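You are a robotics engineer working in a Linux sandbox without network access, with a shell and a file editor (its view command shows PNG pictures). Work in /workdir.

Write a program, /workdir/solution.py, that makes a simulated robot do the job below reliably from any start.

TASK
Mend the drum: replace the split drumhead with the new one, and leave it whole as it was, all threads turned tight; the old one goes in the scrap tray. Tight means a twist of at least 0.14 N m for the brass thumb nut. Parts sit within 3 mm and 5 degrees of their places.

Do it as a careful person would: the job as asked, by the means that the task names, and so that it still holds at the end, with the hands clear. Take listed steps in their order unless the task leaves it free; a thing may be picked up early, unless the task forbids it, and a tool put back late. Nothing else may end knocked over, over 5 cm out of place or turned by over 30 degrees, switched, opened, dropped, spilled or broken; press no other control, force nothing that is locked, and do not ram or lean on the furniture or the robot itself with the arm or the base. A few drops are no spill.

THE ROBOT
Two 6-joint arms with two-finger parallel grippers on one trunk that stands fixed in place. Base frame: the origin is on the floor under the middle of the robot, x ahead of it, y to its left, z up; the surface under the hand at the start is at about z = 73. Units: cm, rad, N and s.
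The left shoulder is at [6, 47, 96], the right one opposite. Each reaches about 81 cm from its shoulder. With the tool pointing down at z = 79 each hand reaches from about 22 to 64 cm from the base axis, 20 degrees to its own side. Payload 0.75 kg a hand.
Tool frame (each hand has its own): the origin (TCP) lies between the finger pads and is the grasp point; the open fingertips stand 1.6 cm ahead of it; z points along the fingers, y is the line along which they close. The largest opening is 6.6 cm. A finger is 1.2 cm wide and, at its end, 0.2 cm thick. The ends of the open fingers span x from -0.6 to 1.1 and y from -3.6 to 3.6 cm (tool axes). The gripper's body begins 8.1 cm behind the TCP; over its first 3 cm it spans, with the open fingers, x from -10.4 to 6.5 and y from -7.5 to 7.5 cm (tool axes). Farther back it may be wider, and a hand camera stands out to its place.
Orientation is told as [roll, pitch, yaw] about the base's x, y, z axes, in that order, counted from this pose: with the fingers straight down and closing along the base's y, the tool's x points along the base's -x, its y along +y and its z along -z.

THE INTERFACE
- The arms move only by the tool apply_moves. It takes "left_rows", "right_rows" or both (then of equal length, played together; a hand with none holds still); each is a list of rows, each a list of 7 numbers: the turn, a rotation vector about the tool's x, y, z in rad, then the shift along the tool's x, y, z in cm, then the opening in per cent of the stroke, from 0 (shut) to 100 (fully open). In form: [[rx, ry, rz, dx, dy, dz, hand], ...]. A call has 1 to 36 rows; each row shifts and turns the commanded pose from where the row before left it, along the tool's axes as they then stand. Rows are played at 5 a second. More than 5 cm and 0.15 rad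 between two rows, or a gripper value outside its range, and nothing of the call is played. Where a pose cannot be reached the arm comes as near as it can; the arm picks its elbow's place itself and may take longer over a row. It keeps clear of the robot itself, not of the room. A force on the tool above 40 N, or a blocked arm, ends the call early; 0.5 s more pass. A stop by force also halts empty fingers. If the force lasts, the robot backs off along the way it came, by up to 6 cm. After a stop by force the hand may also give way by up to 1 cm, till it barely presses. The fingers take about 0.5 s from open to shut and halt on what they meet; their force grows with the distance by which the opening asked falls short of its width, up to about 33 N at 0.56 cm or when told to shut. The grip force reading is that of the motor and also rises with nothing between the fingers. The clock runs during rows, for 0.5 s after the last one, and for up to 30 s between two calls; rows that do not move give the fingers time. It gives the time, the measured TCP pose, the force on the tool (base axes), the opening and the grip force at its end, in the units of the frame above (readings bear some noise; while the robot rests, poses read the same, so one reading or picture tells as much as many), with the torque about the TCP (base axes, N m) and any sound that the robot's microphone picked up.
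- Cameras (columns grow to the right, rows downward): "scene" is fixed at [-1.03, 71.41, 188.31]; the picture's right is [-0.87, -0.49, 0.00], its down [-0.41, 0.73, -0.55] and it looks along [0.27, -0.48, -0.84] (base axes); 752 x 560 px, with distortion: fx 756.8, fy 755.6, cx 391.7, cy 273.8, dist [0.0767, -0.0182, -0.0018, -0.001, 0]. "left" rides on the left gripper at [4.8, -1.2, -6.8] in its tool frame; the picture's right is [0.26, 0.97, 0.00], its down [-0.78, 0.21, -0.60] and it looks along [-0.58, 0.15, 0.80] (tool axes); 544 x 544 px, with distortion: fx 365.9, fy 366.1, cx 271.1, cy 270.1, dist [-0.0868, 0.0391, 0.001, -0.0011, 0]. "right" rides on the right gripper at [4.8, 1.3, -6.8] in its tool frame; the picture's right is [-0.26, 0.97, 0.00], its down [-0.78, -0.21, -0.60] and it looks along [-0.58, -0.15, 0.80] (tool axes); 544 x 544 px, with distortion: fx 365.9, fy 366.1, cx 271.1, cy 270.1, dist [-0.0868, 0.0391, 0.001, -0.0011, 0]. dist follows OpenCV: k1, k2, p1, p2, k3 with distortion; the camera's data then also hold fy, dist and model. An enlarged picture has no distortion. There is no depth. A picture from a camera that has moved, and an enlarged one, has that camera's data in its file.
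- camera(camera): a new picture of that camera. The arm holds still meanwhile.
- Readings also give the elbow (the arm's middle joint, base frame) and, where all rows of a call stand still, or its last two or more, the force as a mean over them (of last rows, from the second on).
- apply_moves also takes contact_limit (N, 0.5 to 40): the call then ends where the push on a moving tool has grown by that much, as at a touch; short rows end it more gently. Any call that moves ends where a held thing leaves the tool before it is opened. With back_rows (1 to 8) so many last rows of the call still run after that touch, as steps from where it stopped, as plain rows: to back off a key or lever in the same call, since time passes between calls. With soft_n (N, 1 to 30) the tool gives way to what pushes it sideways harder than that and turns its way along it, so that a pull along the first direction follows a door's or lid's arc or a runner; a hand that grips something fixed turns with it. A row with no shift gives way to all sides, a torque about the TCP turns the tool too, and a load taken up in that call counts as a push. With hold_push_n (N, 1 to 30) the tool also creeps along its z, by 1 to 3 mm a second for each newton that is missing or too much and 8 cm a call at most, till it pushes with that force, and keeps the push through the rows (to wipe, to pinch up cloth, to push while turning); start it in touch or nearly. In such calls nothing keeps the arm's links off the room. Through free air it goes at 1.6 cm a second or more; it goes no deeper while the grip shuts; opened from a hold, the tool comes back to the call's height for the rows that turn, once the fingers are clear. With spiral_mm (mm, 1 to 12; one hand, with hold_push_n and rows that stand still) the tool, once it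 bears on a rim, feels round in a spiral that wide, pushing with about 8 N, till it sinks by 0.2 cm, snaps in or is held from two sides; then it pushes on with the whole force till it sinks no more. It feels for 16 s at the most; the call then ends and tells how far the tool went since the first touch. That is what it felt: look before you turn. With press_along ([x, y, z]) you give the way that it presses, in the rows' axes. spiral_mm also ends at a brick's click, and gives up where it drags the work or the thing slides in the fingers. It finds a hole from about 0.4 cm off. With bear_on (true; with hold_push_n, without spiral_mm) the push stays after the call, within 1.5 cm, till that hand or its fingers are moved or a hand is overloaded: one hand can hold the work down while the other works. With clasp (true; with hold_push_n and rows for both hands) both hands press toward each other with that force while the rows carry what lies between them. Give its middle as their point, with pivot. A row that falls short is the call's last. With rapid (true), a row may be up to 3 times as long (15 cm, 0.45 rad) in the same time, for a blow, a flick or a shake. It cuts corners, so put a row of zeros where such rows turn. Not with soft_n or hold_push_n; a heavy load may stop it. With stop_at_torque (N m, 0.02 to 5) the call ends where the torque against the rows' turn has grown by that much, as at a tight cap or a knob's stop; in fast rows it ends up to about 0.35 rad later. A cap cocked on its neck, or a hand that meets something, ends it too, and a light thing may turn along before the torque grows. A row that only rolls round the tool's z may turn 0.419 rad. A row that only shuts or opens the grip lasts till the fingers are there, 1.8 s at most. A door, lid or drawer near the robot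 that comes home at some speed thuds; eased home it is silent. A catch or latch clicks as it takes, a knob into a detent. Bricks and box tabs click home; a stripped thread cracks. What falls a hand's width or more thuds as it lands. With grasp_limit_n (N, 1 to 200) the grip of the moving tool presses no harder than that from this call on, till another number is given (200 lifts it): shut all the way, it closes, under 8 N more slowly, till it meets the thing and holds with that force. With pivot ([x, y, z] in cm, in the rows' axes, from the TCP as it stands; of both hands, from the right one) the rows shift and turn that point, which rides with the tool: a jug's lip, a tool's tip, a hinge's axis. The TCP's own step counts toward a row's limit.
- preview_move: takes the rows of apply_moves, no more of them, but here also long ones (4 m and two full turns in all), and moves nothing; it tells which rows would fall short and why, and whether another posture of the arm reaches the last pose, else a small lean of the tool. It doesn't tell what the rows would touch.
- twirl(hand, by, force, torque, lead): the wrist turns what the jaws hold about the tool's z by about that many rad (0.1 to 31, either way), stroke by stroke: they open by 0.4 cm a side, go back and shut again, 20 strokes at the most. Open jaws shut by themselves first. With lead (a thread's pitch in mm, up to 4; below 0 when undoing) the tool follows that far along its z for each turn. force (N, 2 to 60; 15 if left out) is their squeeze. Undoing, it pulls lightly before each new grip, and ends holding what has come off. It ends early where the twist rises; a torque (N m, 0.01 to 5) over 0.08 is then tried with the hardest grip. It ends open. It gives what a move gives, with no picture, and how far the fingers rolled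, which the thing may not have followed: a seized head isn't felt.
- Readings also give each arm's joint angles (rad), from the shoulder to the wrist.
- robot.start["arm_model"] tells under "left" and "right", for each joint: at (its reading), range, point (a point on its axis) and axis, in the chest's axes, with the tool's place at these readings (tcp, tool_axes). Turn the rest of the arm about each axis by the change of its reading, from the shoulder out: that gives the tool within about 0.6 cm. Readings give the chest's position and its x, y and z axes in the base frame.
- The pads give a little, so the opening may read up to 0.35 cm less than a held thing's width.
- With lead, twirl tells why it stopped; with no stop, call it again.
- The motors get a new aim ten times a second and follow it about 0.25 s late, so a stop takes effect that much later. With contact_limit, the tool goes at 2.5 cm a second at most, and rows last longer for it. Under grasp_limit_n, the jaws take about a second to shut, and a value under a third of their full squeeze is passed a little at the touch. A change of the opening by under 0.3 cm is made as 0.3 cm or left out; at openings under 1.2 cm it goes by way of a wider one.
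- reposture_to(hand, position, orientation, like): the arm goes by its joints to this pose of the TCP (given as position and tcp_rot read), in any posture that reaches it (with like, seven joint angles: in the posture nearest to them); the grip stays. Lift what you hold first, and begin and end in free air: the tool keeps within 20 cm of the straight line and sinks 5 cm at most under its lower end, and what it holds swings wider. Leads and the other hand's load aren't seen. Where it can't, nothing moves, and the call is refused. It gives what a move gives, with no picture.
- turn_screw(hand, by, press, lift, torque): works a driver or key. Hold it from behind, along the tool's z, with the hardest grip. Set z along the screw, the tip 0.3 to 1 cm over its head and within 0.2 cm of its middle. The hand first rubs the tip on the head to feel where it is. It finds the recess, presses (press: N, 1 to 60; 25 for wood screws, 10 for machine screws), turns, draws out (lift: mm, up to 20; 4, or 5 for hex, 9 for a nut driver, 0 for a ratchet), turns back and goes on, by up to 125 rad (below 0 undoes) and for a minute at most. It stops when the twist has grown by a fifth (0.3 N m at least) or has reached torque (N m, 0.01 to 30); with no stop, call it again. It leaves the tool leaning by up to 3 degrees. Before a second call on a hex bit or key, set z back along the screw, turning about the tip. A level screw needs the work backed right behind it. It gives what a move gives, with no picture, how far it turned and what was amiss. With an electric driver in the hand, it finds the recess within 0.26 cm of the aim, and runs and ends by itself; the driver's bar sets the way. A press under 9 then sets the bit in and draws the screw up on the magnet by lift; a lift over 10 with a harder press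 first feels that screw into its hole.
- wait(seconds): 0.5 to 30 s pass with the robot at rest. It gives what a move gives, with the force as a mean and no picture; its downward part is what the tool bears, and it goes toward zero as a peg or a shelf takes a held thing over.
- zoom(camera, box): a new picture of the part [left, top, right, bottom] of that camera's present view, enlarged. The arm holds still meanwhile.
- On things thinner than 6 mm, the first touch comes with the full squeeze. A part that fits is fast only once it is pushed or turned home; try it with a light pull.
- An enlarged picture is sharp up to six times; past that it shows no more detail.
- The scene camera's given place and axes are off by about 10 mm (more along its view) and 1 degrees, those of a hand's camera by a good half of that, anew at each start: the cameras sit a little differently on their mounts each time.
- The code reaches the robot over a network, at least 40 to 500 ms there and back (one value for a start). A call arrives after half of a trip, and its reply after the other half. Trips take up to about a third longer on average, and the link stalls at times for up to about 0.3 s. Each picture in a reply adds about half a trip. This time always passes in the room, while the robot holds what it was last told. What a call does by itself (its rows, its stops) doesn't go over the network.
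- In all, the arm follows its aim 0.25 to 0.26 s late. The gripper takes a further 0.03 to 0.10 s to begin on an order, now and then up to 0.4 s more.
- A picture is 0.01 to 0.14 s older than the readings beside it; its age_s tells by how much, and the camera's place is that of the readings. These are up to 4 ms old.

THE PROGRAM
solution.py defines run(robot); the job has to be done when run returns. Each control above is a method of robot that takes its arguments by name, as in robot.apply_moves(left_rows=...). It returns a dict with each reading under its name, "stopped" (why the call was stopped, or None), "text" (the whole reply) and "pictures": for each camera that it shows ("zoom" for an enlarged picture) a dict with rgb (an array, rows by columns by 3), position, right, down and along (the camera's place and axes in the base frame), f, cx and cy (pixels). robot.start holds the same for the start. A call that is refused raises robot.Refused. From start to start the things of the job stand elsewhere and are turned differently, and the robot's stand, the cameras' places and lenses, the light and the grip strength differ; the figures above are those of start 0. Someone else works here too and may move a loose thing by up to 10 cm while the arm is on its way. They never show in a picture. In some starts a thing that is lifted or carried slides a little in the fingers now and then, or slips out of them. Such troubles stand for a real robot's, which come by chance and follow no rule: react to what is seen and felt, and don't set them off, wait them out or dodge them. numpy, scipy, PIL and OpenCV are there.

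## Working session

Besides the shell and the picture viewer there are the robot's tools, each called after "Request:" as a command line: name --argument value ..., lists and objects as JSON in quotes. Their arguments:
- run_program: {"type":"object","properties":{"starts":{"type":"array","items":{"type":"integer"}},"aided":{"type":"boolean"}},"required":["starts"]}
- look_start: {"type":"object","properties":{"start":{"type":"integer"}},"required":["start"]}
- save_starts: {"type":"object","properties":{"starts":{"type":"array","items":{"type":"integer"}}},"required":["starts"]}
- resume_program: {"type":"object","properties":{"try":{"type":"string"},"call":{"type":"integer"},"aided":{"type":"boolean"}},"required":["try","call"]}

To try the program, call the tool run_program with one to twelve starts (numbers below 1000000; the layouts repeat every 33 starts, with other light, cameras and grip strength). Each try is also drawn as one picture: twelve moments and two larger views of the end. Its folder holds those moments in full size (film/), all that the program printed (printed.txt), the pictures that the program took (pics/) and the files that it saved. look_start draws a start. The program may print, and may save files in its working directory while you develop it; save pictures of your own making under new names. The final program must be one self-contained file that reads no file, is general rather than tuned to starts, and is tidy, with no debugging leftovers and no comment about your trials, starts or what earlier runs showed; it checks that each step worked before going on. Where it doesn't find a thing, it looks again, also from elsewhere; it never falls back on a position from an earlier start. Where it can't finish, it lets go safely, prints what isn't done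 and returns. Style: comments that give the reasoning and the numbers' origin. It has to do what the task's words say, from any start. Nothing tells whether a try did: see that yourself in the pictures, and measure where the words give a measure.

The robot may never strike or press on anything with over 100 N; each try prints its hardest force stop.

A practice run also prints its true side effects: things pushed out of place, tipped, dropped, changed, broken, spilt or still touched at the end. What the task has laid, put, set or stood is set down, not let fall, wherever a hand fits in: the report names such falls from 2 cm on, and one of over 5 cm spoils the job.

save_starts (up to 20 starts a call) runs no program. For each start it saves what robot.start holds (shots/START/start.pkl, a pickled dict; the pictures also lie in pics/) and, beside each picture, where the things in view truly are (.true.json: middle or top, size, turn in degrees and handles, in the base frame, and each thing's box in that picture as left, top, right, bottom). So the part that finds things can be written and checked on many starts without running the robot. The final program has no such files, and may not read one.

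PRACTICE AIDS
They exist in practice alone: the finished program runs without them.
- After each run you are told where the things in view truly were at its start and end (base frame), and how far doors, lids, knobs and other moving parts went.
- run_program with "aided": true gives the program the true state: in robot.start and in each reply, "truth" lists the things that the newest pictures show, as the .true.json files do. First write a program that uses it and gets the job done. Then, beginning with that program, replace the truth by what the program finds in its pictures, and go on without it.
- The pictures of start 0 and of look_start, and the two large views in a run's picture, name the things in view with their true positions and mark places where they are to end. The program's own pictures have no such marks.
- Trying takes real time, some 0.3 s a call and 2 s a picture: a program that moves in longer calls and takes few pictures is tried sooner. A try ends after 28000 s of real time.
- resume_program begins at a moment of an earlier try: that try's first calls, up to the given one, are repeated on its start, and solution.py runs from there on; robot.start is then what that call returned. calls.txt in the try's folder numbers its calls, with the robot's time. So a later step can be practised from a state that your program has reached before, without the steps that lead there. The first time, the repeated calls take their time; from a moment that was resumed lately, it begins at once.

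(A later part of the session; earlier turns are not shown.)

```bash
cd /workdir && cat parts/50_shift.py parts/55_loose.py
```

```text
# ---------------------------------------------------------------- holding the hoop's wall

HARD = 200.0    # this grasp limit lifts the limit: about 33 N
RUN_FORCE = 18  # this grip slips on a nut's knurl before the drum starts to turn on the table
ROLL = 2.9      # the wrist rolls 3.05 rad either way
WALL_OPEN = 3.0


def holds_wall(arm):
    return 0.1 < arm.width < 0.8


class Dragging(Workshop):
    """The arms stand far apart, so part of the stud circle is beyond both. The drum is then
    drawn nearer and turned by the hoop's wall, and put back afterwards."""

    def wall_grips(self):
        """Each arm with each tool pose (hoop's frame) that has the wall between the pads, with the
        fingertips a quarter centimetre over the skin. Midway between two ears the wall has a slight
        kink that lets it swivel in the grip, so it is taken an eighth of the way to either side."""
        for arm in self.arms:
            for a in np.add.outer(np.arange(6), (0.375, 0.625)).ravel() * math.pi / 3:
                for side in (1, -1):
                    p = heading(a) * (HOOP_IN + HOOP_OUT) / 2 + UP * (SKIN + 0.25 + TIP)
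                    yield arm, downward(p, a + side * math.pi / 2) @ pose([-PAD_MIDDLE, 0, 0])

    @staticmethod
    def followed(arm, poses):
        """For how many of these upright tool poses in a row the arm's reach and wrist roll suffice."""
        rolled = np.unwrap([wrap(arm.toward(T[:3, 3]) - bearing(-T[:3, 0])) for T in poses])
        good = (np.abs(rolled) < ROLL - 0.1) & (arm.distance(np.array(poses)[:, :3, 3]) < REACH + 1.5)
        return int(np.r_[good, False].argmin())

    def grip_wall(self, arm, thing, shape, grip, **looseness):
        """Close on the wall of the hoop, on the drum or off it; False where it was not there."""
        q = arm.posture(shifted(thing.T @ grip, UP * 4))
        if q is None:
            return False
        self.go(arm, q, WALL_OPEN)
        T = self.close_look(arm.look(), thing, shape, **looseness)
        if T is None:
            return False
        G = downward(apply(T, grip[:3, 3]), bearing(-(T @ grip)[:3, 0]))
        arm.move(shifted(G, UP * 1.8), G, step=1.0)
        arm.settle(G, (0.3, 0.2, 0.12))
        arm.hand(0, HARD)
        LOG('wall', arm.side, arm.width, untwist(inv(G) @ arm.T))  #dbg
        if holds_wall(arm):
            return True
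        self.let_go(arm, WALL_OPEN)
        return False

    @staticmethod
    def let_go(arm, width):
        arm.hand(width)
        arm.load = NOTHING
        arm.rise(4, 1.5)

    def shift_drum(self, goal):
        for attempt in range(8):
            self.locate(self.drum, self.drum_shape, "drum")
            off = untwist(inv(self.drum.T) @ goal)
            LOG('shift', off, brief(self.arms[0].robot, 'shell'))  #dbg
            if norm(off[:3]) + 8 * abs(off[5]) < 1.5 + 0.5 * attempt:  # small moves get lost in the joints
                return
            way = [blend(self.drum.T, goal, t) for t in np.linspace(0, 1, 21)]

            def worth(option):
                poses = [T @ option[1] for T in way]
                n = self.followed(option[0], poses)
                return n, -option[0].distance(poses[0][:3, 3]) - option[0].distance(poses[max(n - 1, 0)][:3, 3])

            arm, grip = max(self.wall_grips(), key=worth)
            n = worth((arm, grip))[0]
            if n < 2:
                break
            if self.grip_wall(arm, self.drum, self.drum_shape, grip):
                grip = inv(self.drum.T) @ arm.T
                steps = int((n - 1) / 20 * (norm(off[:3]) + 8 * abs(off[5]))) + 1  # about 1 cm each
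                arm.move(*[blend(self.drum.T, way[n - 1], (i + 1) / steps) @ grip for i in range(steps)], step=1.5)
                arm.settle(way[n - 1] @ grip, (0.3, 0.3, 0.5), 0.03, tries=2)
                self.drum.T = levelled(arm.T @ inv(grip), TABLE)
                self.let_go(arm, WALL_OPEN)
        raise Trouble("the drum could not be brought where it was needed")

    def in_reach(self, hands):
        """The studs, each with an arm, that can be worked on now; `hands` lists the arms for each."""
        options = [(arm.distance(apply(self.drum.T, stud(k))), k, arm) for k in hands for arm in hands[k]]
        return [(k, arm) for distance, k, arm in sorted(options, key=lambda o: o[:2]) if distance < REACH]

    def drum_places(self):
        """The places nearby that the drum can be drawn to in a straight line: with room for the ears,
        the shell well on the table, and the fingers clear of the robot's stand."""
        bench, start = self.bench, self.drum.at[:2]
        places = GRID[np.linalg.norm(GRID - start, axis=-1) < 14]
        ways = start + np.linspace(0, 1, 9)[:, None, None] * (places - start)
        needs = ((bench.room(ways, [self.drum]), EAR_END + 1.5), (bench.from_edge(ways), SHELL_R + 3),
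                 (ways[..., 0] - PLATFORM_EDGE, STUD_CIRCLE + 5.5))
        return places[np.all([room.min(0) > min(need, room[0, 0] - 0.5) for room, need in needs], 0)]

    def bring_in_reach(self, hands):
        """Move the drum to where most of these studs are in reach, by the shortest way there and home."""
        self.locate(self.drum, self.drum_shape, "drum")
        places, start, home = self.drum_places(), self.drum.at, self.drum_home
        detour = np.linalg.norm(places - start[:2], axis=1) + np.linalg.norm(places - home.at[:2], axis=1)
        now, best = bearing(self.drum.T[:3, 0]), (-np.inf,)
        for turn in np.arange(-3.0, 3.01, 0.05):
            count = sum(np.any([arm.distance(places + (rot(UP * (now + turn)) @ stud(k))[:2]) < REACH - 1.3
                                for arm in hands[k]], 0) for k in hands)
            score = 100 * count - detour - 8 * (abs(turn) + abs(wrap(now + turn - bearing(home.T[:3, 0]))))
            score[np.linalg.norm(places - start[:2], axis=1) + 8 * abs(turn) < 2] = -np.inf  # too small to be made
            best = max(best, (score.max(), *places[score.argmax()], now + turn))
        LOG('bring', best, start, now)  #dbg
        self.shift_drum(flat(best[1], best[2], TABLE, best[3]))


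# ---------------------------------------------------------------- nuts off their studs

NUT_OPEN = 3.1                                     # clears the nut's head by half a centimetre
KNURL = (NECK_H + NUT_H) / 2                       # the middle of a nut's head
NUT_GRIP = TIP + 0.85                              # how far the TCP stands over a held nut's foot
LIES_AT = (1.22, math.pi / 2)                      # a fallen nut rests on neck and head, or on its head
LEAN = 0.7                                         # the hand's body then just clears the table
NUT_PARTS = [np.array([heading(a) * r + UP * z for a in np.arange(16) * math.pi / 8 for z in zs])
             for r, zs in ((NECK_R, (0, NECK_H)), (NUT_R, (NECK_H, NUT_H - 0.05)))]


def holds_nut(arm):
    return 1.85 < arm.width < 2.3


def nut_corners(T):
    return apply(T, np.vstack(NUT_PARTS))


def resting(p, tilt, yaw):
    """The pose of a nut that is tilted toward yaw and rests with its head's middle over p."""
    T = pose(R=rot(UP * yaw) @ rot([0, tilt, 0])) @ pose(-UP * KNURL)
    return shifted(T, p - UP * nut_corners(T)[:, 2].min())


def leaning(nut, yaw, lean, turn):
    """The tool pose that leans toward yaw and has the nut's head 5 mm behind its fingertips."""
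    R = rot(UP * yaw) @ rot([0, lean, 0]) @ rot(UP * turn) @ TOOL_DOWN
    return pose(apply(nut, UP * KNURL), R) @ pose([-PAD_MIDDLE, 0, 0.5 - TIP])


def overlap(shot, patch, T):
    """Shift the nut at T level until its silhouette lies on the patch; returns the share that
    the two have in common, and the pose."""
    def middle(mask):
        m = cv2.moments(mask, True)
        return shot.on_plane(np.array([m["m10"], m["m01"]]) / (m["m00"] + 1e-9), apply(T, UP * KNURL)[2])[0]

    T = shifted(T, middle(patch) - apply(T, UP * KNURL))
    for _ in range(2):
        drawn = shot.covered(*(apply(T, part) for part in NUT_PARTS)) & (shot.hidden == 0)
        T = shifted(T, (middle(patch) - middle(drawn)) * drawn.any())
    return (drawn & patch).sum() / (drawn | patch).sum(), T


class LooseNuts(Dragging):

    def __init__(self, robot):
        super().__init__(robot)
        self.parked = {}  # the nuts that stand on the table, by their studs

    @staticmethod
    def close_on_nut(arm, foot, force):
        """Shut the fingers on the nut whose foot is at that place; they centre it between them.
        They open again where they meet something else."""
        arm.nut = apply(inv(arm.T), foot) * [1, 0, 1]
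        arm.hand(0, force)
        if holds_nut(arm):
            return True
        arm.hand(NUT_OPEN)
        return False

    @staticmethod
    def see_held_nut(arm, shot):
        """Measure where the held nut sits, in a shot with the fingers not masked. False where it is
        gone, cannot be made out, or has slid to the edge of the pads."""
        if not holds_nut(arm):
            arm.load = NOTHING
            return False
        fits = []
        for slid in (0.0, 1.0):
            nut = arm.T @ pose(arm.nut + UP * slid, TOOL_DOWN)
            found = search_edges([shot], NUT, nut, lattice((0.5, 0.04), (0.12, 0.04), (0.6, 0.04)))
            fits.append(fit_edges([shot], NUT, found, [0.5, 0.5, 0.5, 0.002, 0.002, 1e-4], (6, 4, 4)))
        fit = fits[fits[1].share > fits[0].share + 0.05]
        keep(shot, 'held', (NUT, fit.T)); LOG('held', [round(f.share, 2) for f in fits], fit.count, arm.nut, '->', apply(inv(arm.T), fit.T[:3, 3]))  #dbg
        if fit.share > 0.6:
            arm.nut = apply(inv(arm.T), fit.T[:3, 3])
        arm.load = nut_corners(pose(arm.nut, TOOL_DOWN))
        return fit.share > 0.7 and abs(arm.nut[0] - PAD_MIDDLE) < 0.55 and arm.nut[2] < NUT_GRIP + 0.5

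    def set_nut_down(self, arm, G):
        """The nut stands on a narrow neck and falls if the hand strains against it, so it is
        barely let touch, and the fingers open slowly."""
        arm.move(shifted(G, UP * 0.7), step=1.0)
        arm.move(shifted(G, -UP * 0.05), step=0.2)
        if arm.T[2, 3] > G[2, 3] + 0.15:
            arm.sink(arm.T[2, 3] - G[2, 3])
        LOG('set down', arm.T[:3, 3] - G[:3, 3], arm.force)  #dbg
        arm.wrist([[0.0] * 6 + [100 * width / STROKE] for width in (2.5, 2.5, 2.5, NUT_OPEN)])
        self.let_go(arm, NUT_OPEN)

    def upright_grip(self, arm, p):
        """The upright tool pose for a nut standing at p that leaves the hand most room, and that room."""
        def room(G):
            return min(self.bench.clearance(apply(G, GRIPPER)), 2.5)
        G = max((arm.upright(p + UP * NUT_GRIP, r) for r in (0, 0.8, -0.8, 1.6, -1.6, 2.4, -2.4)), key=room)
        return G, room(G)

    def note_parked(self, k, nut):
        self.parked[k] = nut
        self.bench.things.append(nut)

    def park_nut(self, arm, k):
        """Stand the held nut, which is stud k's, on a free spot of the table."""
        grips = (self.upright_grip(arm, spot) for spot in self.free_spots(arm, arm.T[:3, 3], 4.2, 4.5, from_drum=7.5))
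        G = next((G for G, room in grips if room > 1.5), None)
        if G is None:
            raise Trouble("there is no room on the table for a nut")
        self.go(arm, arm.posture(shifted(G, UP * 3)))
        self.see_held_nut(arm, arm.picture())
        if holds_nut(arm):
            nut = Thing(flat(G[0, 3], G[1, 3], TABLE), NUT_R, NUT_H)
            self.set_nut_down(arm, arm.plumb(nut.at) @ pose(-arm.nut))
            if self.close_look(arm.look(), nut, NUT, enough=0.75) is not None:
                LOG('stood', nut.at, near_truth(arm.robot, 'nut', nut.T))  #dbg
                self.note_parked(k, nut)
                return
        self.retrieve(k, arm.T[:3, 3])

    def fetch_nut(self, arm, k):
        """Pick stud k's nut off the table. Where that fails, it is left standing for another try."""
        nut = self.parked.pop(k)
        self.go(arm, arm.posture(shifted(self.upright_grip(arm, nut.at)[0], UP * 3.5)), NUT_OPEN)
        self.bench.things.remove(nut)
        if self.close_look(arm.look(), nut, NUT, enough=0.75) is not None:
            G = arm.plumb(nut.at + UP * NUT_GRIP)
            arm.move(shifted(G, UP * 1.8), step=1.0)
            arm.settle(shifted(G, UP * 1.8), (0.25, 0.25, 0.5), tries=3)
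            arm.move(G, step=0.6)
            T = self.close_look(arm.look(), nut, NUT, step=0.06, rise=0.15)
            if T is not None:
                arm.settle(arm.plumb(T[:3, 3] + UP * NUT_GRIP) @ pose([-0.14, 0, 0]), (0.08, 0.15, 0.17))
                self.close_on_nut(arm, T[:3, 3], HARD)
            arm.rise(3)
            LOG('fetched', arm.width, near_truth(arm.robot, 'nut', arm.T))  #dbg
            if self.see_held_nut(arm, arm.picture()):
                return True
        if holds_nut(arm):
            self.park_nut(arm, k)
        else:
            self.retrieve(k, nut.at)
        return False

    def strays(self, shot):
        """The patches in the shot that are nuts, but none of those accounted for; each with the
        place under it, on the table or on the drum's skin."""
        known = [nut.at for nut in self.parked.values()]
        known += [apply(self.drum.T, stud(k) + UP * (EAR_TOP + lift)) for k, lift in self.nuts.items()]
        rest = NUT_PARTS[0] * [REST_R / NECK_R, REST_R / NECK_R, REST_TOP / NECK_H] + [*self.new_head.at[:2], TABLE]
        explained = shot.covered(rest, *(p + NUT_PARTS[1] for p in known))  # the wooden rest has their colour
        for patch in brass_patches(shot):
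            if (patch & explained).sum() > 0.15 * patch.sum():
                continue
            share, T = overlap(shot, patch, flat(0, 0, TABLE + SKIN))
            if norm((T[:3, 3] - self.drum.at)[:2]) > HOOP_IN:
                share, T = overlap(shot, patch, flat(0, 0, TABLE))
            p = T[:3, 3]
            if share > 0.55 and self.bench.from_clutter(p) > 0 and min(a.distance(p) for a in self.arms) < REACH + 12:
                yield p, patch

    def spot_nut(self, near):
        """Look about `near`, then in a ring round it, for a stray nut; returns its place."""
        self.locate(self.drum, self.drum_shape, "drum")
        near = np.r_[near[:2], TABLE]
        for target in [near] + [near + heading(a) * 14 for a in np.arange(4) * math.pi / 2]:
            for arm in sorted(self.arms, key=lambda a: a.distance(target)):
                shot = self.view(arm, target, 36)
                places = [] if shot is None else [p for p, _ in self.strays(shot)]
                if shot is not None: keep(shot, 'spot'); LOG('spot', target, places)  #dbg
                if places:
                    return min(places, key=lambda p: norm(p - near))
        raise Trouble("a nut has got lost")

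    def see_nut(self, p):
        """How the stray nut at p rests, from two sides close by: its tilt, yaw and place, or None."""
        arm, views = min(self.arms, key=lambda a: a.distance(p)), []
        for yaw in (0.8, -0.8, 0.0, 1.6, -1.6):
            shots = (self.view(arm, p + UP, distance, yaw) for distance in (16, 21))
            shot = next((shot for shot in shots if shot is not None), None)
            found = [] if shot is None else [(q, patch) for q, patch in self.strays(shot) if norm(q - p) < 2.5]
            if found:
                p, patch = min(found, key=lambda f: norm(f[0] - p))
                views.append((shot, patch))
                keep(shot, 'stray')  #dbg
            if len(views) == 2:
                break
        else:
            return None
        options = []
        for tilt, yaw in [(0, 0), (math.pi, 0)] + [(t, y) for t in LIES_AT for y in np.arange(48) * math.pi / 24]:
            shares, poses = zip(*(overlap(shot, patch, resting(p, tilt, yaw)) for shot, patch in views))
            A, B = (apply(T, UP * KNURL)[:2] for T in poses)
            options.append((sum(shares) - 0.1 * norm(A - B), tilt, yaw, (*(A + B) / 2, p[2])))
        LOG('see nut', [np.round(o[:3], 2) for o in options[:2]], np.round(max(options)[:3], 2), np.round(max(options)[3], 2), near_truth(arm.robot, 'nut', pose(p)))  #dbg
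        _, tilt, yaw, p = max(options)
        return tilt, yaw, np.array(p)

    def way_down(self, arm, G):
        """The posture 5 cm over the tool pose G, or None where the hand has no room or reach there."""
        if self.bench.clearance(apply(G, GRIPPER)) < 0.6:
            return None
        return arm.through([shifted(G, UP * 5), G])

    def stray_grips(self, tilt, yaw, p):
        """The ways to grip a stray nut: first across its head, those ahead that allow most righting;
        for a lying one last from any side, which does only for laying it elsewhere."""
        def sides(arm):
            return arm.toward(p) + math.pi + np.array([0, 0.8, -0.8, 1.6, -1.6])

        arms = sorted(self.arms, key=lambda a: a.distance(p))
        leans = LEAN * np.array([1, 0.5, 0, -0.5, -1] if tilt else [0, 0.5, 1])
        options = [(arm, toward, lean) for lean in leans for arm in arms
                   for toward in ([yaw] if tilt in LIES_AT else sides(arm))]
        options += [(arm, toward, lean) for lean in (0, LEAN / 2, LEAN) for arm in arms for toward in sides(arm)]
        for arm, toward, lean in options:
            for turn in (0, math.pi):
                G = leaning(resting(p, tilt, yaw), toward, lean, turn)
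                tips = apply(G, [[PAD_MIDDLE, side * 2.2, TIP] for side in (1, -1)])
                if (p[2] > TABLE + 1 or self.bench.room(tips).min() > 0) and self.way_down(arm, G) is not None:
                    yield arm, toward, lean, turn

    def right_nut(self, tilt, yaw, p):
        """Take a stray nut with the hand leaning one way and set it down in the open with the hand
        leaning the other way. From within 0.36 rad of upright it rocks onto its foot; where that
        cannot be reached, it is laid so that it can next time. Returns where it is then."""
        arm, toward, lean, turn = next(self.stray_grips(tilt, yaw, p), [None] * 4)
        if arm is None:
            if self.drum.gap(p) > 8:
                raise Trouble("a stray nut cannot be gripped")
            self.shift_drum(shifted(self.drum.T, unit((self.drum.at - p) * [1, 1, 0]) * 6))
            return p
        nut = resting(p, tilt, yaw)
        self.go(arm, self.way_down(arm, leaning(nut, toward, lean, turn)), 3.6)
        shot = arm.look()
        for q, patch in self.strays(shot):
            if norm(q - p) < 1.5:
                nut = overlap(shot, patch, nut)[1]
        G = leaning(nut, toward, lean, turn)
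        arm.move(shifted(G, UP * 1.5), step=1.0)
        arm.move(G, step=0.4)
        arm.settle(G, (0.2, 0.3, 0.2), point=UP * TIP)
        if arm.hand(0, HARD) < NECK_R:
            arm.hand(NUT_OPEN)
        arm.rise(3)
        LOG('stray grip', arm.side, tilt, yaw, toward, lean, turn, arm.width, near_truth(arm.robot, 'nut', arm.T))  #dbg
        if arm.opening or arm.width < NECK_R:
            return p
        arm.load = nut_corners(inv(G) @ nut)
        least = max(tilt - lean - LEAN, 0.0)
        new_tilt = least if tilt not in LIES_AT or (toward == yaw and least < 0.25) else tilt
        for spot in self.free_spots(arm, arm.chain.shoulder + heading(0) * 36, 7, 7, from_drum=9)[::7]:
            for toward in arm.toward(spot) + np.array([1.57, -1.57, 2.4, -2.4]):
                G = leaning(resting(spot, new_tilt, toward), toward, lean + new_tilt - tilt, turn)
                later = [leaning(resting(spot, math.pi / 2, toward + a), toward + a, LEAN, 0) for a in (-0.2, 0.2)]
                if all(self.way_down(arm, T) is not None for T in [G] + (later if new_tilt > 0.25 else [])):
                    self.go(arm, self.way_down(arm, G))
                    LOG('stray carried', arm.width)  #dbg
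                    self.set_nut_down(arm, G)
                    LOG('stray set', spot, new_tilt)  #dbg
                    return spot
        raise Trouble("there is no room on the table for a nut")

    def retrieve(self, k, near):
        """Find stud k's nut, which has slipped, fallen or been moved, and get it to stand in reach."""
        LOG('!! retrieve', k, near)  #dbg
        for _ in range(7):
            near = self.spot_nut(near)
            rest = self.see_nut(near)
            if rest is None:
                continue
            tilt, _, p = rest
            if (tilt == 0 and p[2] < TABLE + 1 and self.bench.room(p) > 2.5
                    and any(a.distance(p) < REACH - 1 and self.upright_grip(a, p)[1] > 1 for a in self.arms)):
                self.note_parked(k, Thing(flat(*p), NUT_R, NUT_H))
                return
            near = self.right_nut(*rest)
        raise Trouble("a stray nut could not be stood up")
```

```bash
cd /workdir && cat parts/10_vision.py parts/15_models.py
```

```text
# ---------------------------------------------------------------- pictures

class Shot:
    """A picture with its camera pose and two feature planes: brightness and warmth.

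    Warmth, (R - B) / (R + B), hardly depends on shading: brass is about 0.42, the table
    0.13, steel and the new head 0, the shell -0.3.
    """

    def __init__(self, picture):
        self.rgb = picture["rgb"]
        self.height, self.width = self.rgb.shape[:2]
        self.focal = np.array([picture["f"], picture.get("fy", picture["f"])])
        self.centre = np.array([picture["cx"], picture["cy"]])
        self.lens = np.array(picture.get("dist", np.zeros(5)), float)
        axes = np.array([picture["right"], picture["down"], picture["along"]]).T
        self.T = pose(picture["position"], Rotation.from_matrix(axes).as_matrix())
        x = cv2.GaussianBlur(self.rgb.astype(np.float32), (0, 0), 0.8)
        self.light = np.sqrt(x.mean(2) / 64)
        self.warmth = (x[..., 0] - x[..., 2]) / (x[..., 0] + x[..., 2] + 30)
        self.planes = np.dstack([self.light, self.warmth])
        self.hidden = np.zeros((self.height, self.width), np.uint8)

    def project(self, X):
        """Pixels of points in the camera's frame."""
        n = np.clip(X[..., :2] / np.maximum(X[..., 2:], 0.5), -1.5, 1.5)
        x, y = n[..., 0], n[..., 1]
        k1, k2, p1, p2 = self.lens[:4]
        r = x * x + y * y
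        g = 1 + r * (k1 + k2 * r)
        return np.stack([x * g + 2 * p1 * x * y + p2 * (r + 2 * x * x),
                         y * g + p1 * (r + 2 * y * y) + 2 * p2 * x * y], -1) * self.focal + self.centre

    def on_plane(self, uv, z):
        """Where the rays of these pixels meet the level plane at height z."""
        K = np.array([[self.focal[0], 0, self.centre[0]], [0, self.focal[1], self.centre[1]], [0, 0, 1]])
        n = cv2.undistortPoints(np.asarray(uv, float).reshape(-1, 1, 2), K, self.lens)[:, 0]
        rays = np.c_[n, np.ones(len(n))] @ self.T[:3, :3].T
        return self.T[:3, 3] + rays * ((z - self.T[2, 3]) / np.minimum(rays[:, 2:], -1e-3))

    def shows(self, uv):
        i = np.round(uv).astype(int)
        u, v = i[..., 0], i[..., 1]
        inside = (u >= 2) & (v >= 2) & (u < self.width - 2) & (v < self.height - 2)
        return inside & (self.hidden[np.clip(v, 0, self.height - 1), np.clip(u, 0, self.width - 1)] == 0)

    def covered(self, *solids, margin=0):
        """The mask of what these convex solids, each given by its corners, cover in the picture."""
        mask = np.zeros_like(self.hidden)
        for corners in solids:
            X = apply(inv(self.T), corners)
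            X = X[X[:, 2] > 1.0]
            if len(X) > 2:
                hull = cv2.convexHull(np.round(self.project(X)).astype(np.int32))
                cv2.fillConvexPoly(mask, hull, 1)
                cv2.polylines(mask, [hull], True, 1, 2 * margin + 1)
        return mask

    def hide(self, corners, margin=4):
        self.hidden |= self.covered(corners, margin=margin)


# What an edge has on its inner side; it decides which change across the edge counts.
ANY, BRASS, BLUE, DARK, LIGHT = range(5)


class Outline:
    """The edges of a thing as seen from `eye`, and the solids that may cover them."""

    def __init__(self, eye):
        self.eye = eye
        self.edges, self.tubes, self.boxes = [], [], []
        self.detail = 2 if 0 < eye[2] < 23 else 1  # from close by, edges are longer in the picture

    def add(self, P, along, outward, kind):
        self.edges.append([P, np.broadcast_to(along, P.shape), np.broadcast_to(outward, P.shape),
                           np.broadcast_to(kind, len(P))])

    def circle(self, c, r, z, n, kind=ANY, facing=0):
        """A level circle; facing = 1 keeps only the arc toward the eye, -1 the arc away."""
        a = (np.arange(n * self.detail) + 0.5) * 2 * math.pi / (n * self.detail)
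        e = np.c_[np.cos(a), np.sin(a), 0 * a]
        P = e * r + [c[0], c[1], z]
        keep = ((self.eye - P) * e).sum(1) * facing >= 0
        self.add(P, np.cross(UP, e), e, np.where(keep, kind, -1))

    def flanks(self, c, r, z0, z1, n, kind=ANY):
        """The two silhouette lines of an upright cylinder."""
        v = self.eye[:2] - c[:2]
        half = math.acos(min(1.0, r / (norm(v) + 1e-9)))
        for a in (bearing(v) + half, bearing(v) - half):
            foot = heading(a) * r + [c[0], c[1], 0]
            self.line(foot + UP * z0, foot + UP * z1, n, heading(a), kind if half > 0 else -1)

    def line(self, A, B, n, outward, kind=ANY):
        t = (np.arange(n * self.detail) + 0.5) / (n * self.detail)
        self.add(A + t[:, None] * (B - A), unit(B - A), outward, kind)

    def in_sight(self, P):
        """Which points no solid covers; solids are shrunk a little so that their own edges pass."""
        e = 0.03
        d = unit(self.eye - P)
        d = np.where(np.abs(d) < 1e-6, 1e-6, d)
        clear = np.ones(len(P), bool)
        for c, inner, outer, z0, z1 in self.tubes:
            ta, tb = (z0 + e - P[:, 2]) / d[:, 2], (z1 - e - P[:, 2]) / d[:, 2]
            t0, t1 = np.maximum(np.minimum(ta, tb), 0), np.maximum(ta, tb)
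            o, v = P[:, :2] - c[:2], d[:, :2]
            nearest = np.clip(-(o * v).sum(1) / (v * v).sum(1), t0, t1)
            r0, r1, rn = (np.linalg.norm(o + t[:, None] * v, axis=1) for t in (t0, t1, nearest))
            clear &= ~((t1 > t0) & (rn < outer - e) & (np.maximum(r0, r1) > inner + e))
        for yaw, low, high in self.boxes:
            R = rot(UP * yaw)
            o, v = P @ R, d @ R
            v = np.where(np.abs(v) < 1e-6, 1e-6, v)
            ta, tb = (np.array(low) + e - o) / v, (np.array(high) - e - o) / v
            clear &= np.maximum(np.minimum(ta, tb).max(1), 0) >= np.maximum(ta, tb).min(1)
        return clear


def edge_samples(shot, outline_of, T, cover=None):
    """The visible edge points of a thing at pose T: pixels, normals in the picture, kinds, and
    how far each moves along its normal for a twist of the thing about its own origin."""
    C = inv(shot.T) @ T
    outline = outline_of(inv(C)[:3, 3])
    P, along, outward, kind = (np.concatenate(x) for x in zip(*outline.edges))
    X = apply(C, P)
    keep = (kind >= 0) & (X[:, 2] > 2) & shot.shows(shot.project(X))
    keep[keep] = outline.in_sight(P[keep])
    if cover is not None:
        cover_of, at = cover
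        keep[keep] = cover_of(apply(inv(at), shot.T[:3, 3])).in_sight(apply(inv(at) @ T, P[keep]))
    P, X, along, outward, kind = P[keep], X[keep], along[keep], outward[keep], kind[keep]
    uv = shot.project(X)
    G = np.stack([(shot.project(X + 0.01 * C[:3, i]) - uv) / 0.01 for i in range(3)], -1)
    normal = unit(np.einsum("nij,nj->ni", G, along)[:, ::-1] * [1, -1])
    a = np.einsum("ni,nij->nj", normal, G)
    sign = np.where((a * outward).sum(1) < 0, -1.0, 1.0)[:, None]
    return uv, normal * sign, kind, np.c_[a, np.cross(P, a)] * sign


def edge_strength(shot, uv, normal, kind, reach):
    """Edge strength (0 to 1) at each pixel step within `reach` along each normal."""
    steps = np.arange(-reach - 1, reach + 2)
    grid = (uv[:, None] + steps[None, :, None] * normal[:, None]).astype(np.float32)
    aside = (normal[:, None, ::-1] * [1, -1]).astype(np.float32)
    v = sum(cv2.remap(shot.planes, grid + j * aside, None, cv2.INTER_LINEAR,
                      borderMode=cv2.BORDER_REPLICATE) for j in (-1, 0, 1)) / 3
    slope = (v[:, 2:] - v[:, :-2]) / 2
    light, warmth, k = slope[..., 0], slope[..., 1], kind[:, None]
    s = np.select([k == ANY, k == BRASS, k == BLUE, k == DARK, k == LIGHT],
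                  [np.hypot(light, 1.5 * warmth), -warmth, warmth, light, -light])
    s = np.maximum(s, 0) * shot.shows(grid[:, 1:-1])
    return s / (s + 0.03)  # 0.03 a pixel is a clear edge; glints count for little more


class Fit:
    """A fitted pose, the share of its edges that were found, and its information matrix."""

    def __init__(self, T, share=0.0, count=0, information=None):
        self.T, self.share, self.count, self.information = T, share, count, information


def fit_edges(shots, outline_of, T, spread, reaches=(12, 6, 4), prior=None, cover=None):
    """Move the pose T until the thing's outline lies on the edges in the shots.

    `spread` is the prior's standard deviation for each part of the twist. Each point is drawn
    softly toward all edges near it, over a shrinking range, so a wrong neighbour seldom wins.
    """
    prior = T if prior is None else prior
    stiffness = np.diag(1 / np.array(spread, float) ** 2)
    for reach in reaches:
        parts = []
        for shot in shots:
            uv, normal, kind, J = edge_samples(shot, outline_of, T, cover)
            if len(uv):
                parts.append((edge_strength(shot, uv, normal, kind, reach + 2), kind, J))
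        if sum(len(p[1]) for p in parts) < 8:
            return Fit(T)
        s, kind, J = (np.concatenate(x) for x in zip(*parts))
        left, mid, right = s[:, :-2], s[:, 1:-1], s[:, 2:]
        peak = (mid >= left) & (mid > right) & (mid > 0.21)
        place = np.arange(-reach - 1, reach + 2) + peak * 0.5 * (left - right) / np.minimum(
            left - 2 * mid + right, -1e-9)
        trust = np.where(kind == ANY, 1.0, 2.0)
        strength = peak * mid * trust[:, None]
        x0, x = untwist(inv(prior) @ T), np.zeros(6)
        for sigma in np.geomspace(reach / 2, max(reach / 8, 0.8), 8):
            gap = place - (J @ x)[:, None]
            w = strength * np.exp(-0.5 * (gap / sigma) ** 2)
            total = w.sum(1)
            pull = (w * gap).sum(1) / (total + 1e-9)
            # Neighbouring points err alike, so each counts as if it were three sigma uncertain.
            weight = trust * total / (total + 0.15) / (3 * sigma) ** 2
            H = (J.T * weight) @ J
            x += np.linalg.solve(H + stiffness, J.T @ (weight * pull) - stiffness @ (x0 + x))
        T = T @ twist(x)
    return Fit(T, float((total > 0.15).mean()), len(total), H)


def search_edges(shots, outline_of, T, twists, blur=2.0, cover=None):
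    """Of many small twists of T, the one that puts most of the outline on edges."""
    score = np.zeros(len(twists))
    for shot in shots:
        uv, normal, kind, J = edge_samples(shot, outline_of, T, cover)
        if not len(uv):
            continue
        moves = np.round(twists @ J.T).astype(np.int32)
        reach = int(min(np.abs(moves).max() + 1, 120))
        s = edge_strength(shot, uv, normal, kind, reach).astype(np.float32)
        s = cv2.GaussianBlur(s * s, (0, 0), sigmaX=blur, sigmaY=0.01)
        s = (s - s.mean(1, keepdims=True)) * np.where(kind == ANY, 1, 2)[:, None]
        score += s[np.arange(len(uv)), np.clip(moves + reach, 0, 2 * reach)].sum(1)
    return T @ twist(twists[score.argmax()])


def lattice(*ranges):
    """All twists on a grid; each range is (half width, step), or None for a part held at zero."""
    axes = [np.zeros(1) if r is None else np.arange(-r[0], r[0] + r[1] / 2, r[1]) for r in ranges]
    axes += [np.zeros(1)] * (6 - len(axes))
    return np.stack(np.meshgrid(*axes), -1).reshape(-1, 6)


def brass_patches(shot):
    """A mask for each brass-coloured patch."""
    table = np.percentile(shot.warmth[shot.light > 1.0], 75) if (shot.light > 1.0).any() else 0.13
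    brass = (shot.warmth > np.clip(table, 0.08, 0.2) + 0.14) & (shot.light > 0.5) & (shot.hidden == 0)
    brass = cv2.morphologyEx(brass.astype(np.uint8), cv2.MORPH_OPEN, np.ones((3, 3)))
    return [cv2.drawContours(np.zeros_like(brass), [outline], 0, 1, cv2.FILLED)
            for outline in cv2.findContours(brass, cv2.RETR_EXTERNAL, cv2.CHAIN_APPROX_NONE)[0] if len(outline) > 25]


# ---------------------------------------------------------------- the parts' shapes
# Sizes in cm, measured on close pictures; heights count from the table under the shell.

TABLE = 73.0
ORIGIN, NOTHING = np.zeros(3), np.zeros((0, 3))
STUD_CIRCLE, STUD_R, STUD_TOP = 10.4, 0.27, 6.3
SHELL_R, SHELL_TOP = 7.57, 5.5
RING_R, RING_FOOT, RING_TOP = 8.37, 4.3, 5.0              # a head, seated on the shell
SKIN_R, SKIN = 7.8, 5.7
HOOP_IN, HOOP_OUT, HOOP_TOP = 7.9, 8.37, 6.86
EAR_END, EAR_HALF, EAR_TOP, HOLE_R = 11.46, 1.06, 5.33, 0.43
NUT_R, FACE_R, NECK_R, BORE_R = 1.09, 1.0, 0.61, 0.32
NECK_H, KNURL_TOP, NUT_H = 1.3, 2.25, 2.4
TRAY_HALF, TRAY_TOP, TRAY_FLOOR = 11.0, 2.8, 0.4
REST_R, REST_TOP = 5.0, 5.0                               # the block under the new head
TIP, PAD_MIDDLE = 1.6, 0.37                               # the fingertips along the tool's z and x


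def stud(k):
    return heading(k * math.pi / 3) * STUD_CIRCLE


def finger_edges(width, side, back):
    """Far inner and near outer edge of a finger, `back` cm behind its tip (tool frame)."""
    return (np.array([-0.117 - 0.357 * back, side * (width / 2 + 0.097 * back), TIP - back]),
            np.array([0.859 + 0.202 * back, side * (width / 2 + 0.18 + 0.426 * back), TIP - back]))


def open_fingers(eye):
    o = Outline(eye)
    for side in (1, -1):
        outward = np.array([0.0, side, 0.0])
        o.line(finger_edges(STROKE, side, 0.1)[0], finger_edges(STROKE, side, 4.5)[0], 24, -outward, DARK)
        o.line(finger_edges(STROKE, side, 0.15)[1], finger_edges(STROKE, side, 2.2)[1], 20, outward, DARK)
        y = side * (STROKE / 2 + 0.014)
        o.line(np.array([0.0, y, TIP]), np.array([0.7, y, TIP]), 8, -outward, DARK)
    return o


def finger_hulls(width):
    """Convex pieces that together cover both fingers (tool frame)."""
    for side in (1, -1):
        blade = []
        for back in range(9):
            far, near = finger_edges(width, side, back)
            blade += [far, near, [near[0], side * width / 2, near[2]], [far[0], near[1], far[2]]]
        yield np.array(blade)
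        yield np.array([[x, side * (width / 2 + y), z] for x in (-2.0, 1.45)
                        for y in (1.2, 3, 5, 8) for z in (-0.6, -2.5, -4.5, -6)])


def add_nut(o, c, z):
    """A thumb nut standing on its neck at height z."""
    o.tubes += [(c, -1, NUT_R, z + NECK_H, z + KNURL_TOP), (c, -1, NECK_R, z, z + NECK_H)]
    if o.detail == 1:
        o.circle(c, BORE_R, z + NUT_H, 12, DARK)
        o.circle(c, NUT_R, z + (KNURL_TOP + NUT_H) / 2, 24, BRASS, facing=-1)
    else:  # from close by, glints and mirrored things change the colours
        o.circle(c, BORE_R, z + NUT_H, 12)
        o.circle(c, FACE_R, z + NUT_H, 24)
    o.circle(c, NUT_R, z + NECK_H, 24, BRASS if o.detail == 1 else ANY, facing=1)
    o.flanks(c, NUT_R, z + NECK_H, z + KNURL_TOP, 4, BRASS)
    o.flanks(c, NECK_R, z, z + NECK_H, 4, BRASS)


def add_hoop(o):
    o.tubes.append((ORIGIN, HOOP_IN, HOOP_OUT, RING_TOP, HOOP_TOP))
    o.circle(ORIGIN, HOOP_IN, HOOP_TOP, 90)
    o.circle(ORIGIN, HOOP_OUT, HOOP_TOP, 90, facing=-1 if o.detail == 1 else 0)
    for k in range(6):
        yaw = k * math.pi / 3
        e, t, z = heading(yaw), heading(yaw + math.pi / 2), UP * EAR_TOP
        o.boxes.append((yaw, [HOOP_IN, -EAR_HALF, RING_TOP], [EAR_END, EAR_HALF, EAR_TOP]))
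        for s in (t, -t):
            o.line(e * 8.5 + s * EAR_HALF + z, e * EAR_END + s * EAR_HALF + z, 7, s)
        o.line(e * EAR_END - t * EAR_HALF + z, e * EAR_END + t * EAR_HALF + z, 5, e)


def add_ear(o):
    """One ear with its bare stud, about the middle of its hole; x points outward."""
    o.detail = 2
    o.tubes += [(-stud(0), HOOP_IN, HOOP_OUT + 0.15, -1.0, HOOP_TOP - EAR_TOP),
                (ORIGIN, -1, STUD_R, 0, STUD_TOP - EAR_TOP)]
    e, t = heading(0), heading(math.pi / 2)
    end = e * (EAR_END - STUD_CIRCLE)
    for s in (t, -t):
        o.line(s * EAR_HALF - 1.7 * e, s * EAR_HALF + end, 10, s)
    o.line(end - t * EAR_HALF, end + t * EAR_HALF, 10, e)
    o.circle(ORIGIN, HOLE_R, 0, 8)


def add_stud_end(o):
    """The part of a stud that stands out of its ear; its end is chamfered."""
    o.detail = 2
    o.circle(ORIGIN, STUD_R - 0.06, STUD_TOP - EAR_TOP, 10)
    o.flanks(ORIGIN, STUD_R, 0.1, STUD_TOP - EAR_TOP, 2)


def add_shell(o, stud_top):
    o.tubes.append((ORIGIN, -1, SHELL_R, 0, SHELL_TOP))
    o.circle(ORIGIN, SHELL_R, 0, 60, BLUE, facing=1)
    o.flanks(ORIGIN, SHELL_R, 0, RING_FOOT, 5, BLUE)
    for k in range(6):
        o.boxes.append((k * math.pi / 3, [7.5, -0.6, 1.4], [11.1, 0.6, 2.6]))
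        o.flanks(stud(k), STUD_R, 2.6, stud_top, round(2.2 * (stud_top - 2.6)))


def add_head(o):
    o.tubes += [(ORIGIN, -1, RING_R, RING_FOOT, RING_TOP), (ORIGIN, -1, SKIN_R, RING_TOP, SKIN)]
    o.circle(ORIGIN, SKIN_R, SKIN, 90, LIGHT)
    o.circle(ORIGIN, RING_R, RING_FOOT, 90, facing=1)
    o.circle(ORIGIN, RING_R, RING_TOP, 90, facing=-1)


def add_tray(o):
    for k in range(4):
        e, t = heading(k * math.pi / 2), heading((k + 1) * math.pi / 2)
        middle = e * TRAY_HALF + UP * (0 if o.eye @ e > TRAY_HALF else TRAY_TOP)
        o.line(middle - 9 * t, middle + 9 * t, 30, e, BLUE)


class Shape:
    """What the finder needs to know of a thing: its outline, the rim to look for first (half
    width and height; round unless it has four corners), and how often it repeats in a turn."""

    def __init__(self, draw, rim, height, repeats):
        self.draw, self.rim, self.height, self.repeats = draw, rim, height, repeats

    def __call__(self, eye):
        o = Outline(eye)
        self.draw(o)
        return o


def drum_shape(nuts, hoop, head):
    """The drum as far as it is put together; `nuts` tells how high each stands above its ear."""
    def draw(o):
        add_shell(o, RING_TOP if hoop else STUD_TOP)
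        if hoop:
            add_hoop(o)
            o.tubes.append((ORIGIN, -1, RING_R, RING_FOOT, RING_TOP))
            o.circle(ORIGIN, RING_R, RING_FOOT, 60, facing=1)
        elif head:
            add_head(o)
        else:
            o.circle(ORIGIN, SHELL_R, SHELL_TOP, 90, facing=-1)
        for k, lift in nuts.items():
            add_nut(o, stud(k), EAR_TOP + lift)
    if hoop:
        return Shape(draw, HOOP_IN, HOOP_TOP, 6)
    return Shape(draw, SKIN_R, SKIN, 6) if head else Shape(draw, SHELL_R, SHELL_TOP, 6)


NUT = Shape(lambda o: add_nut(o, ORIGIN, 0.0), NUT_R, NUT_H, 0)
EAR = Shape(add_ear, HOLE_R, 0.0, 1)
STUD_END = Shape(add_stud_end, STUD_R, 0.0, 0)
HOOP = Shape(add_hoop, HOOP_IN, HOOP_TOP, 6)
SHELL = Shape(lambda o: add_shell(o, STUD_TOP), SHELL_R, SHELL_TOP, 6)
HEAD = Shape(add_head, SKIN_R, SKIN, 0)
TRAY = Shape(add_tray, TRAY_HALF, TRAY_TOP, 4)
```

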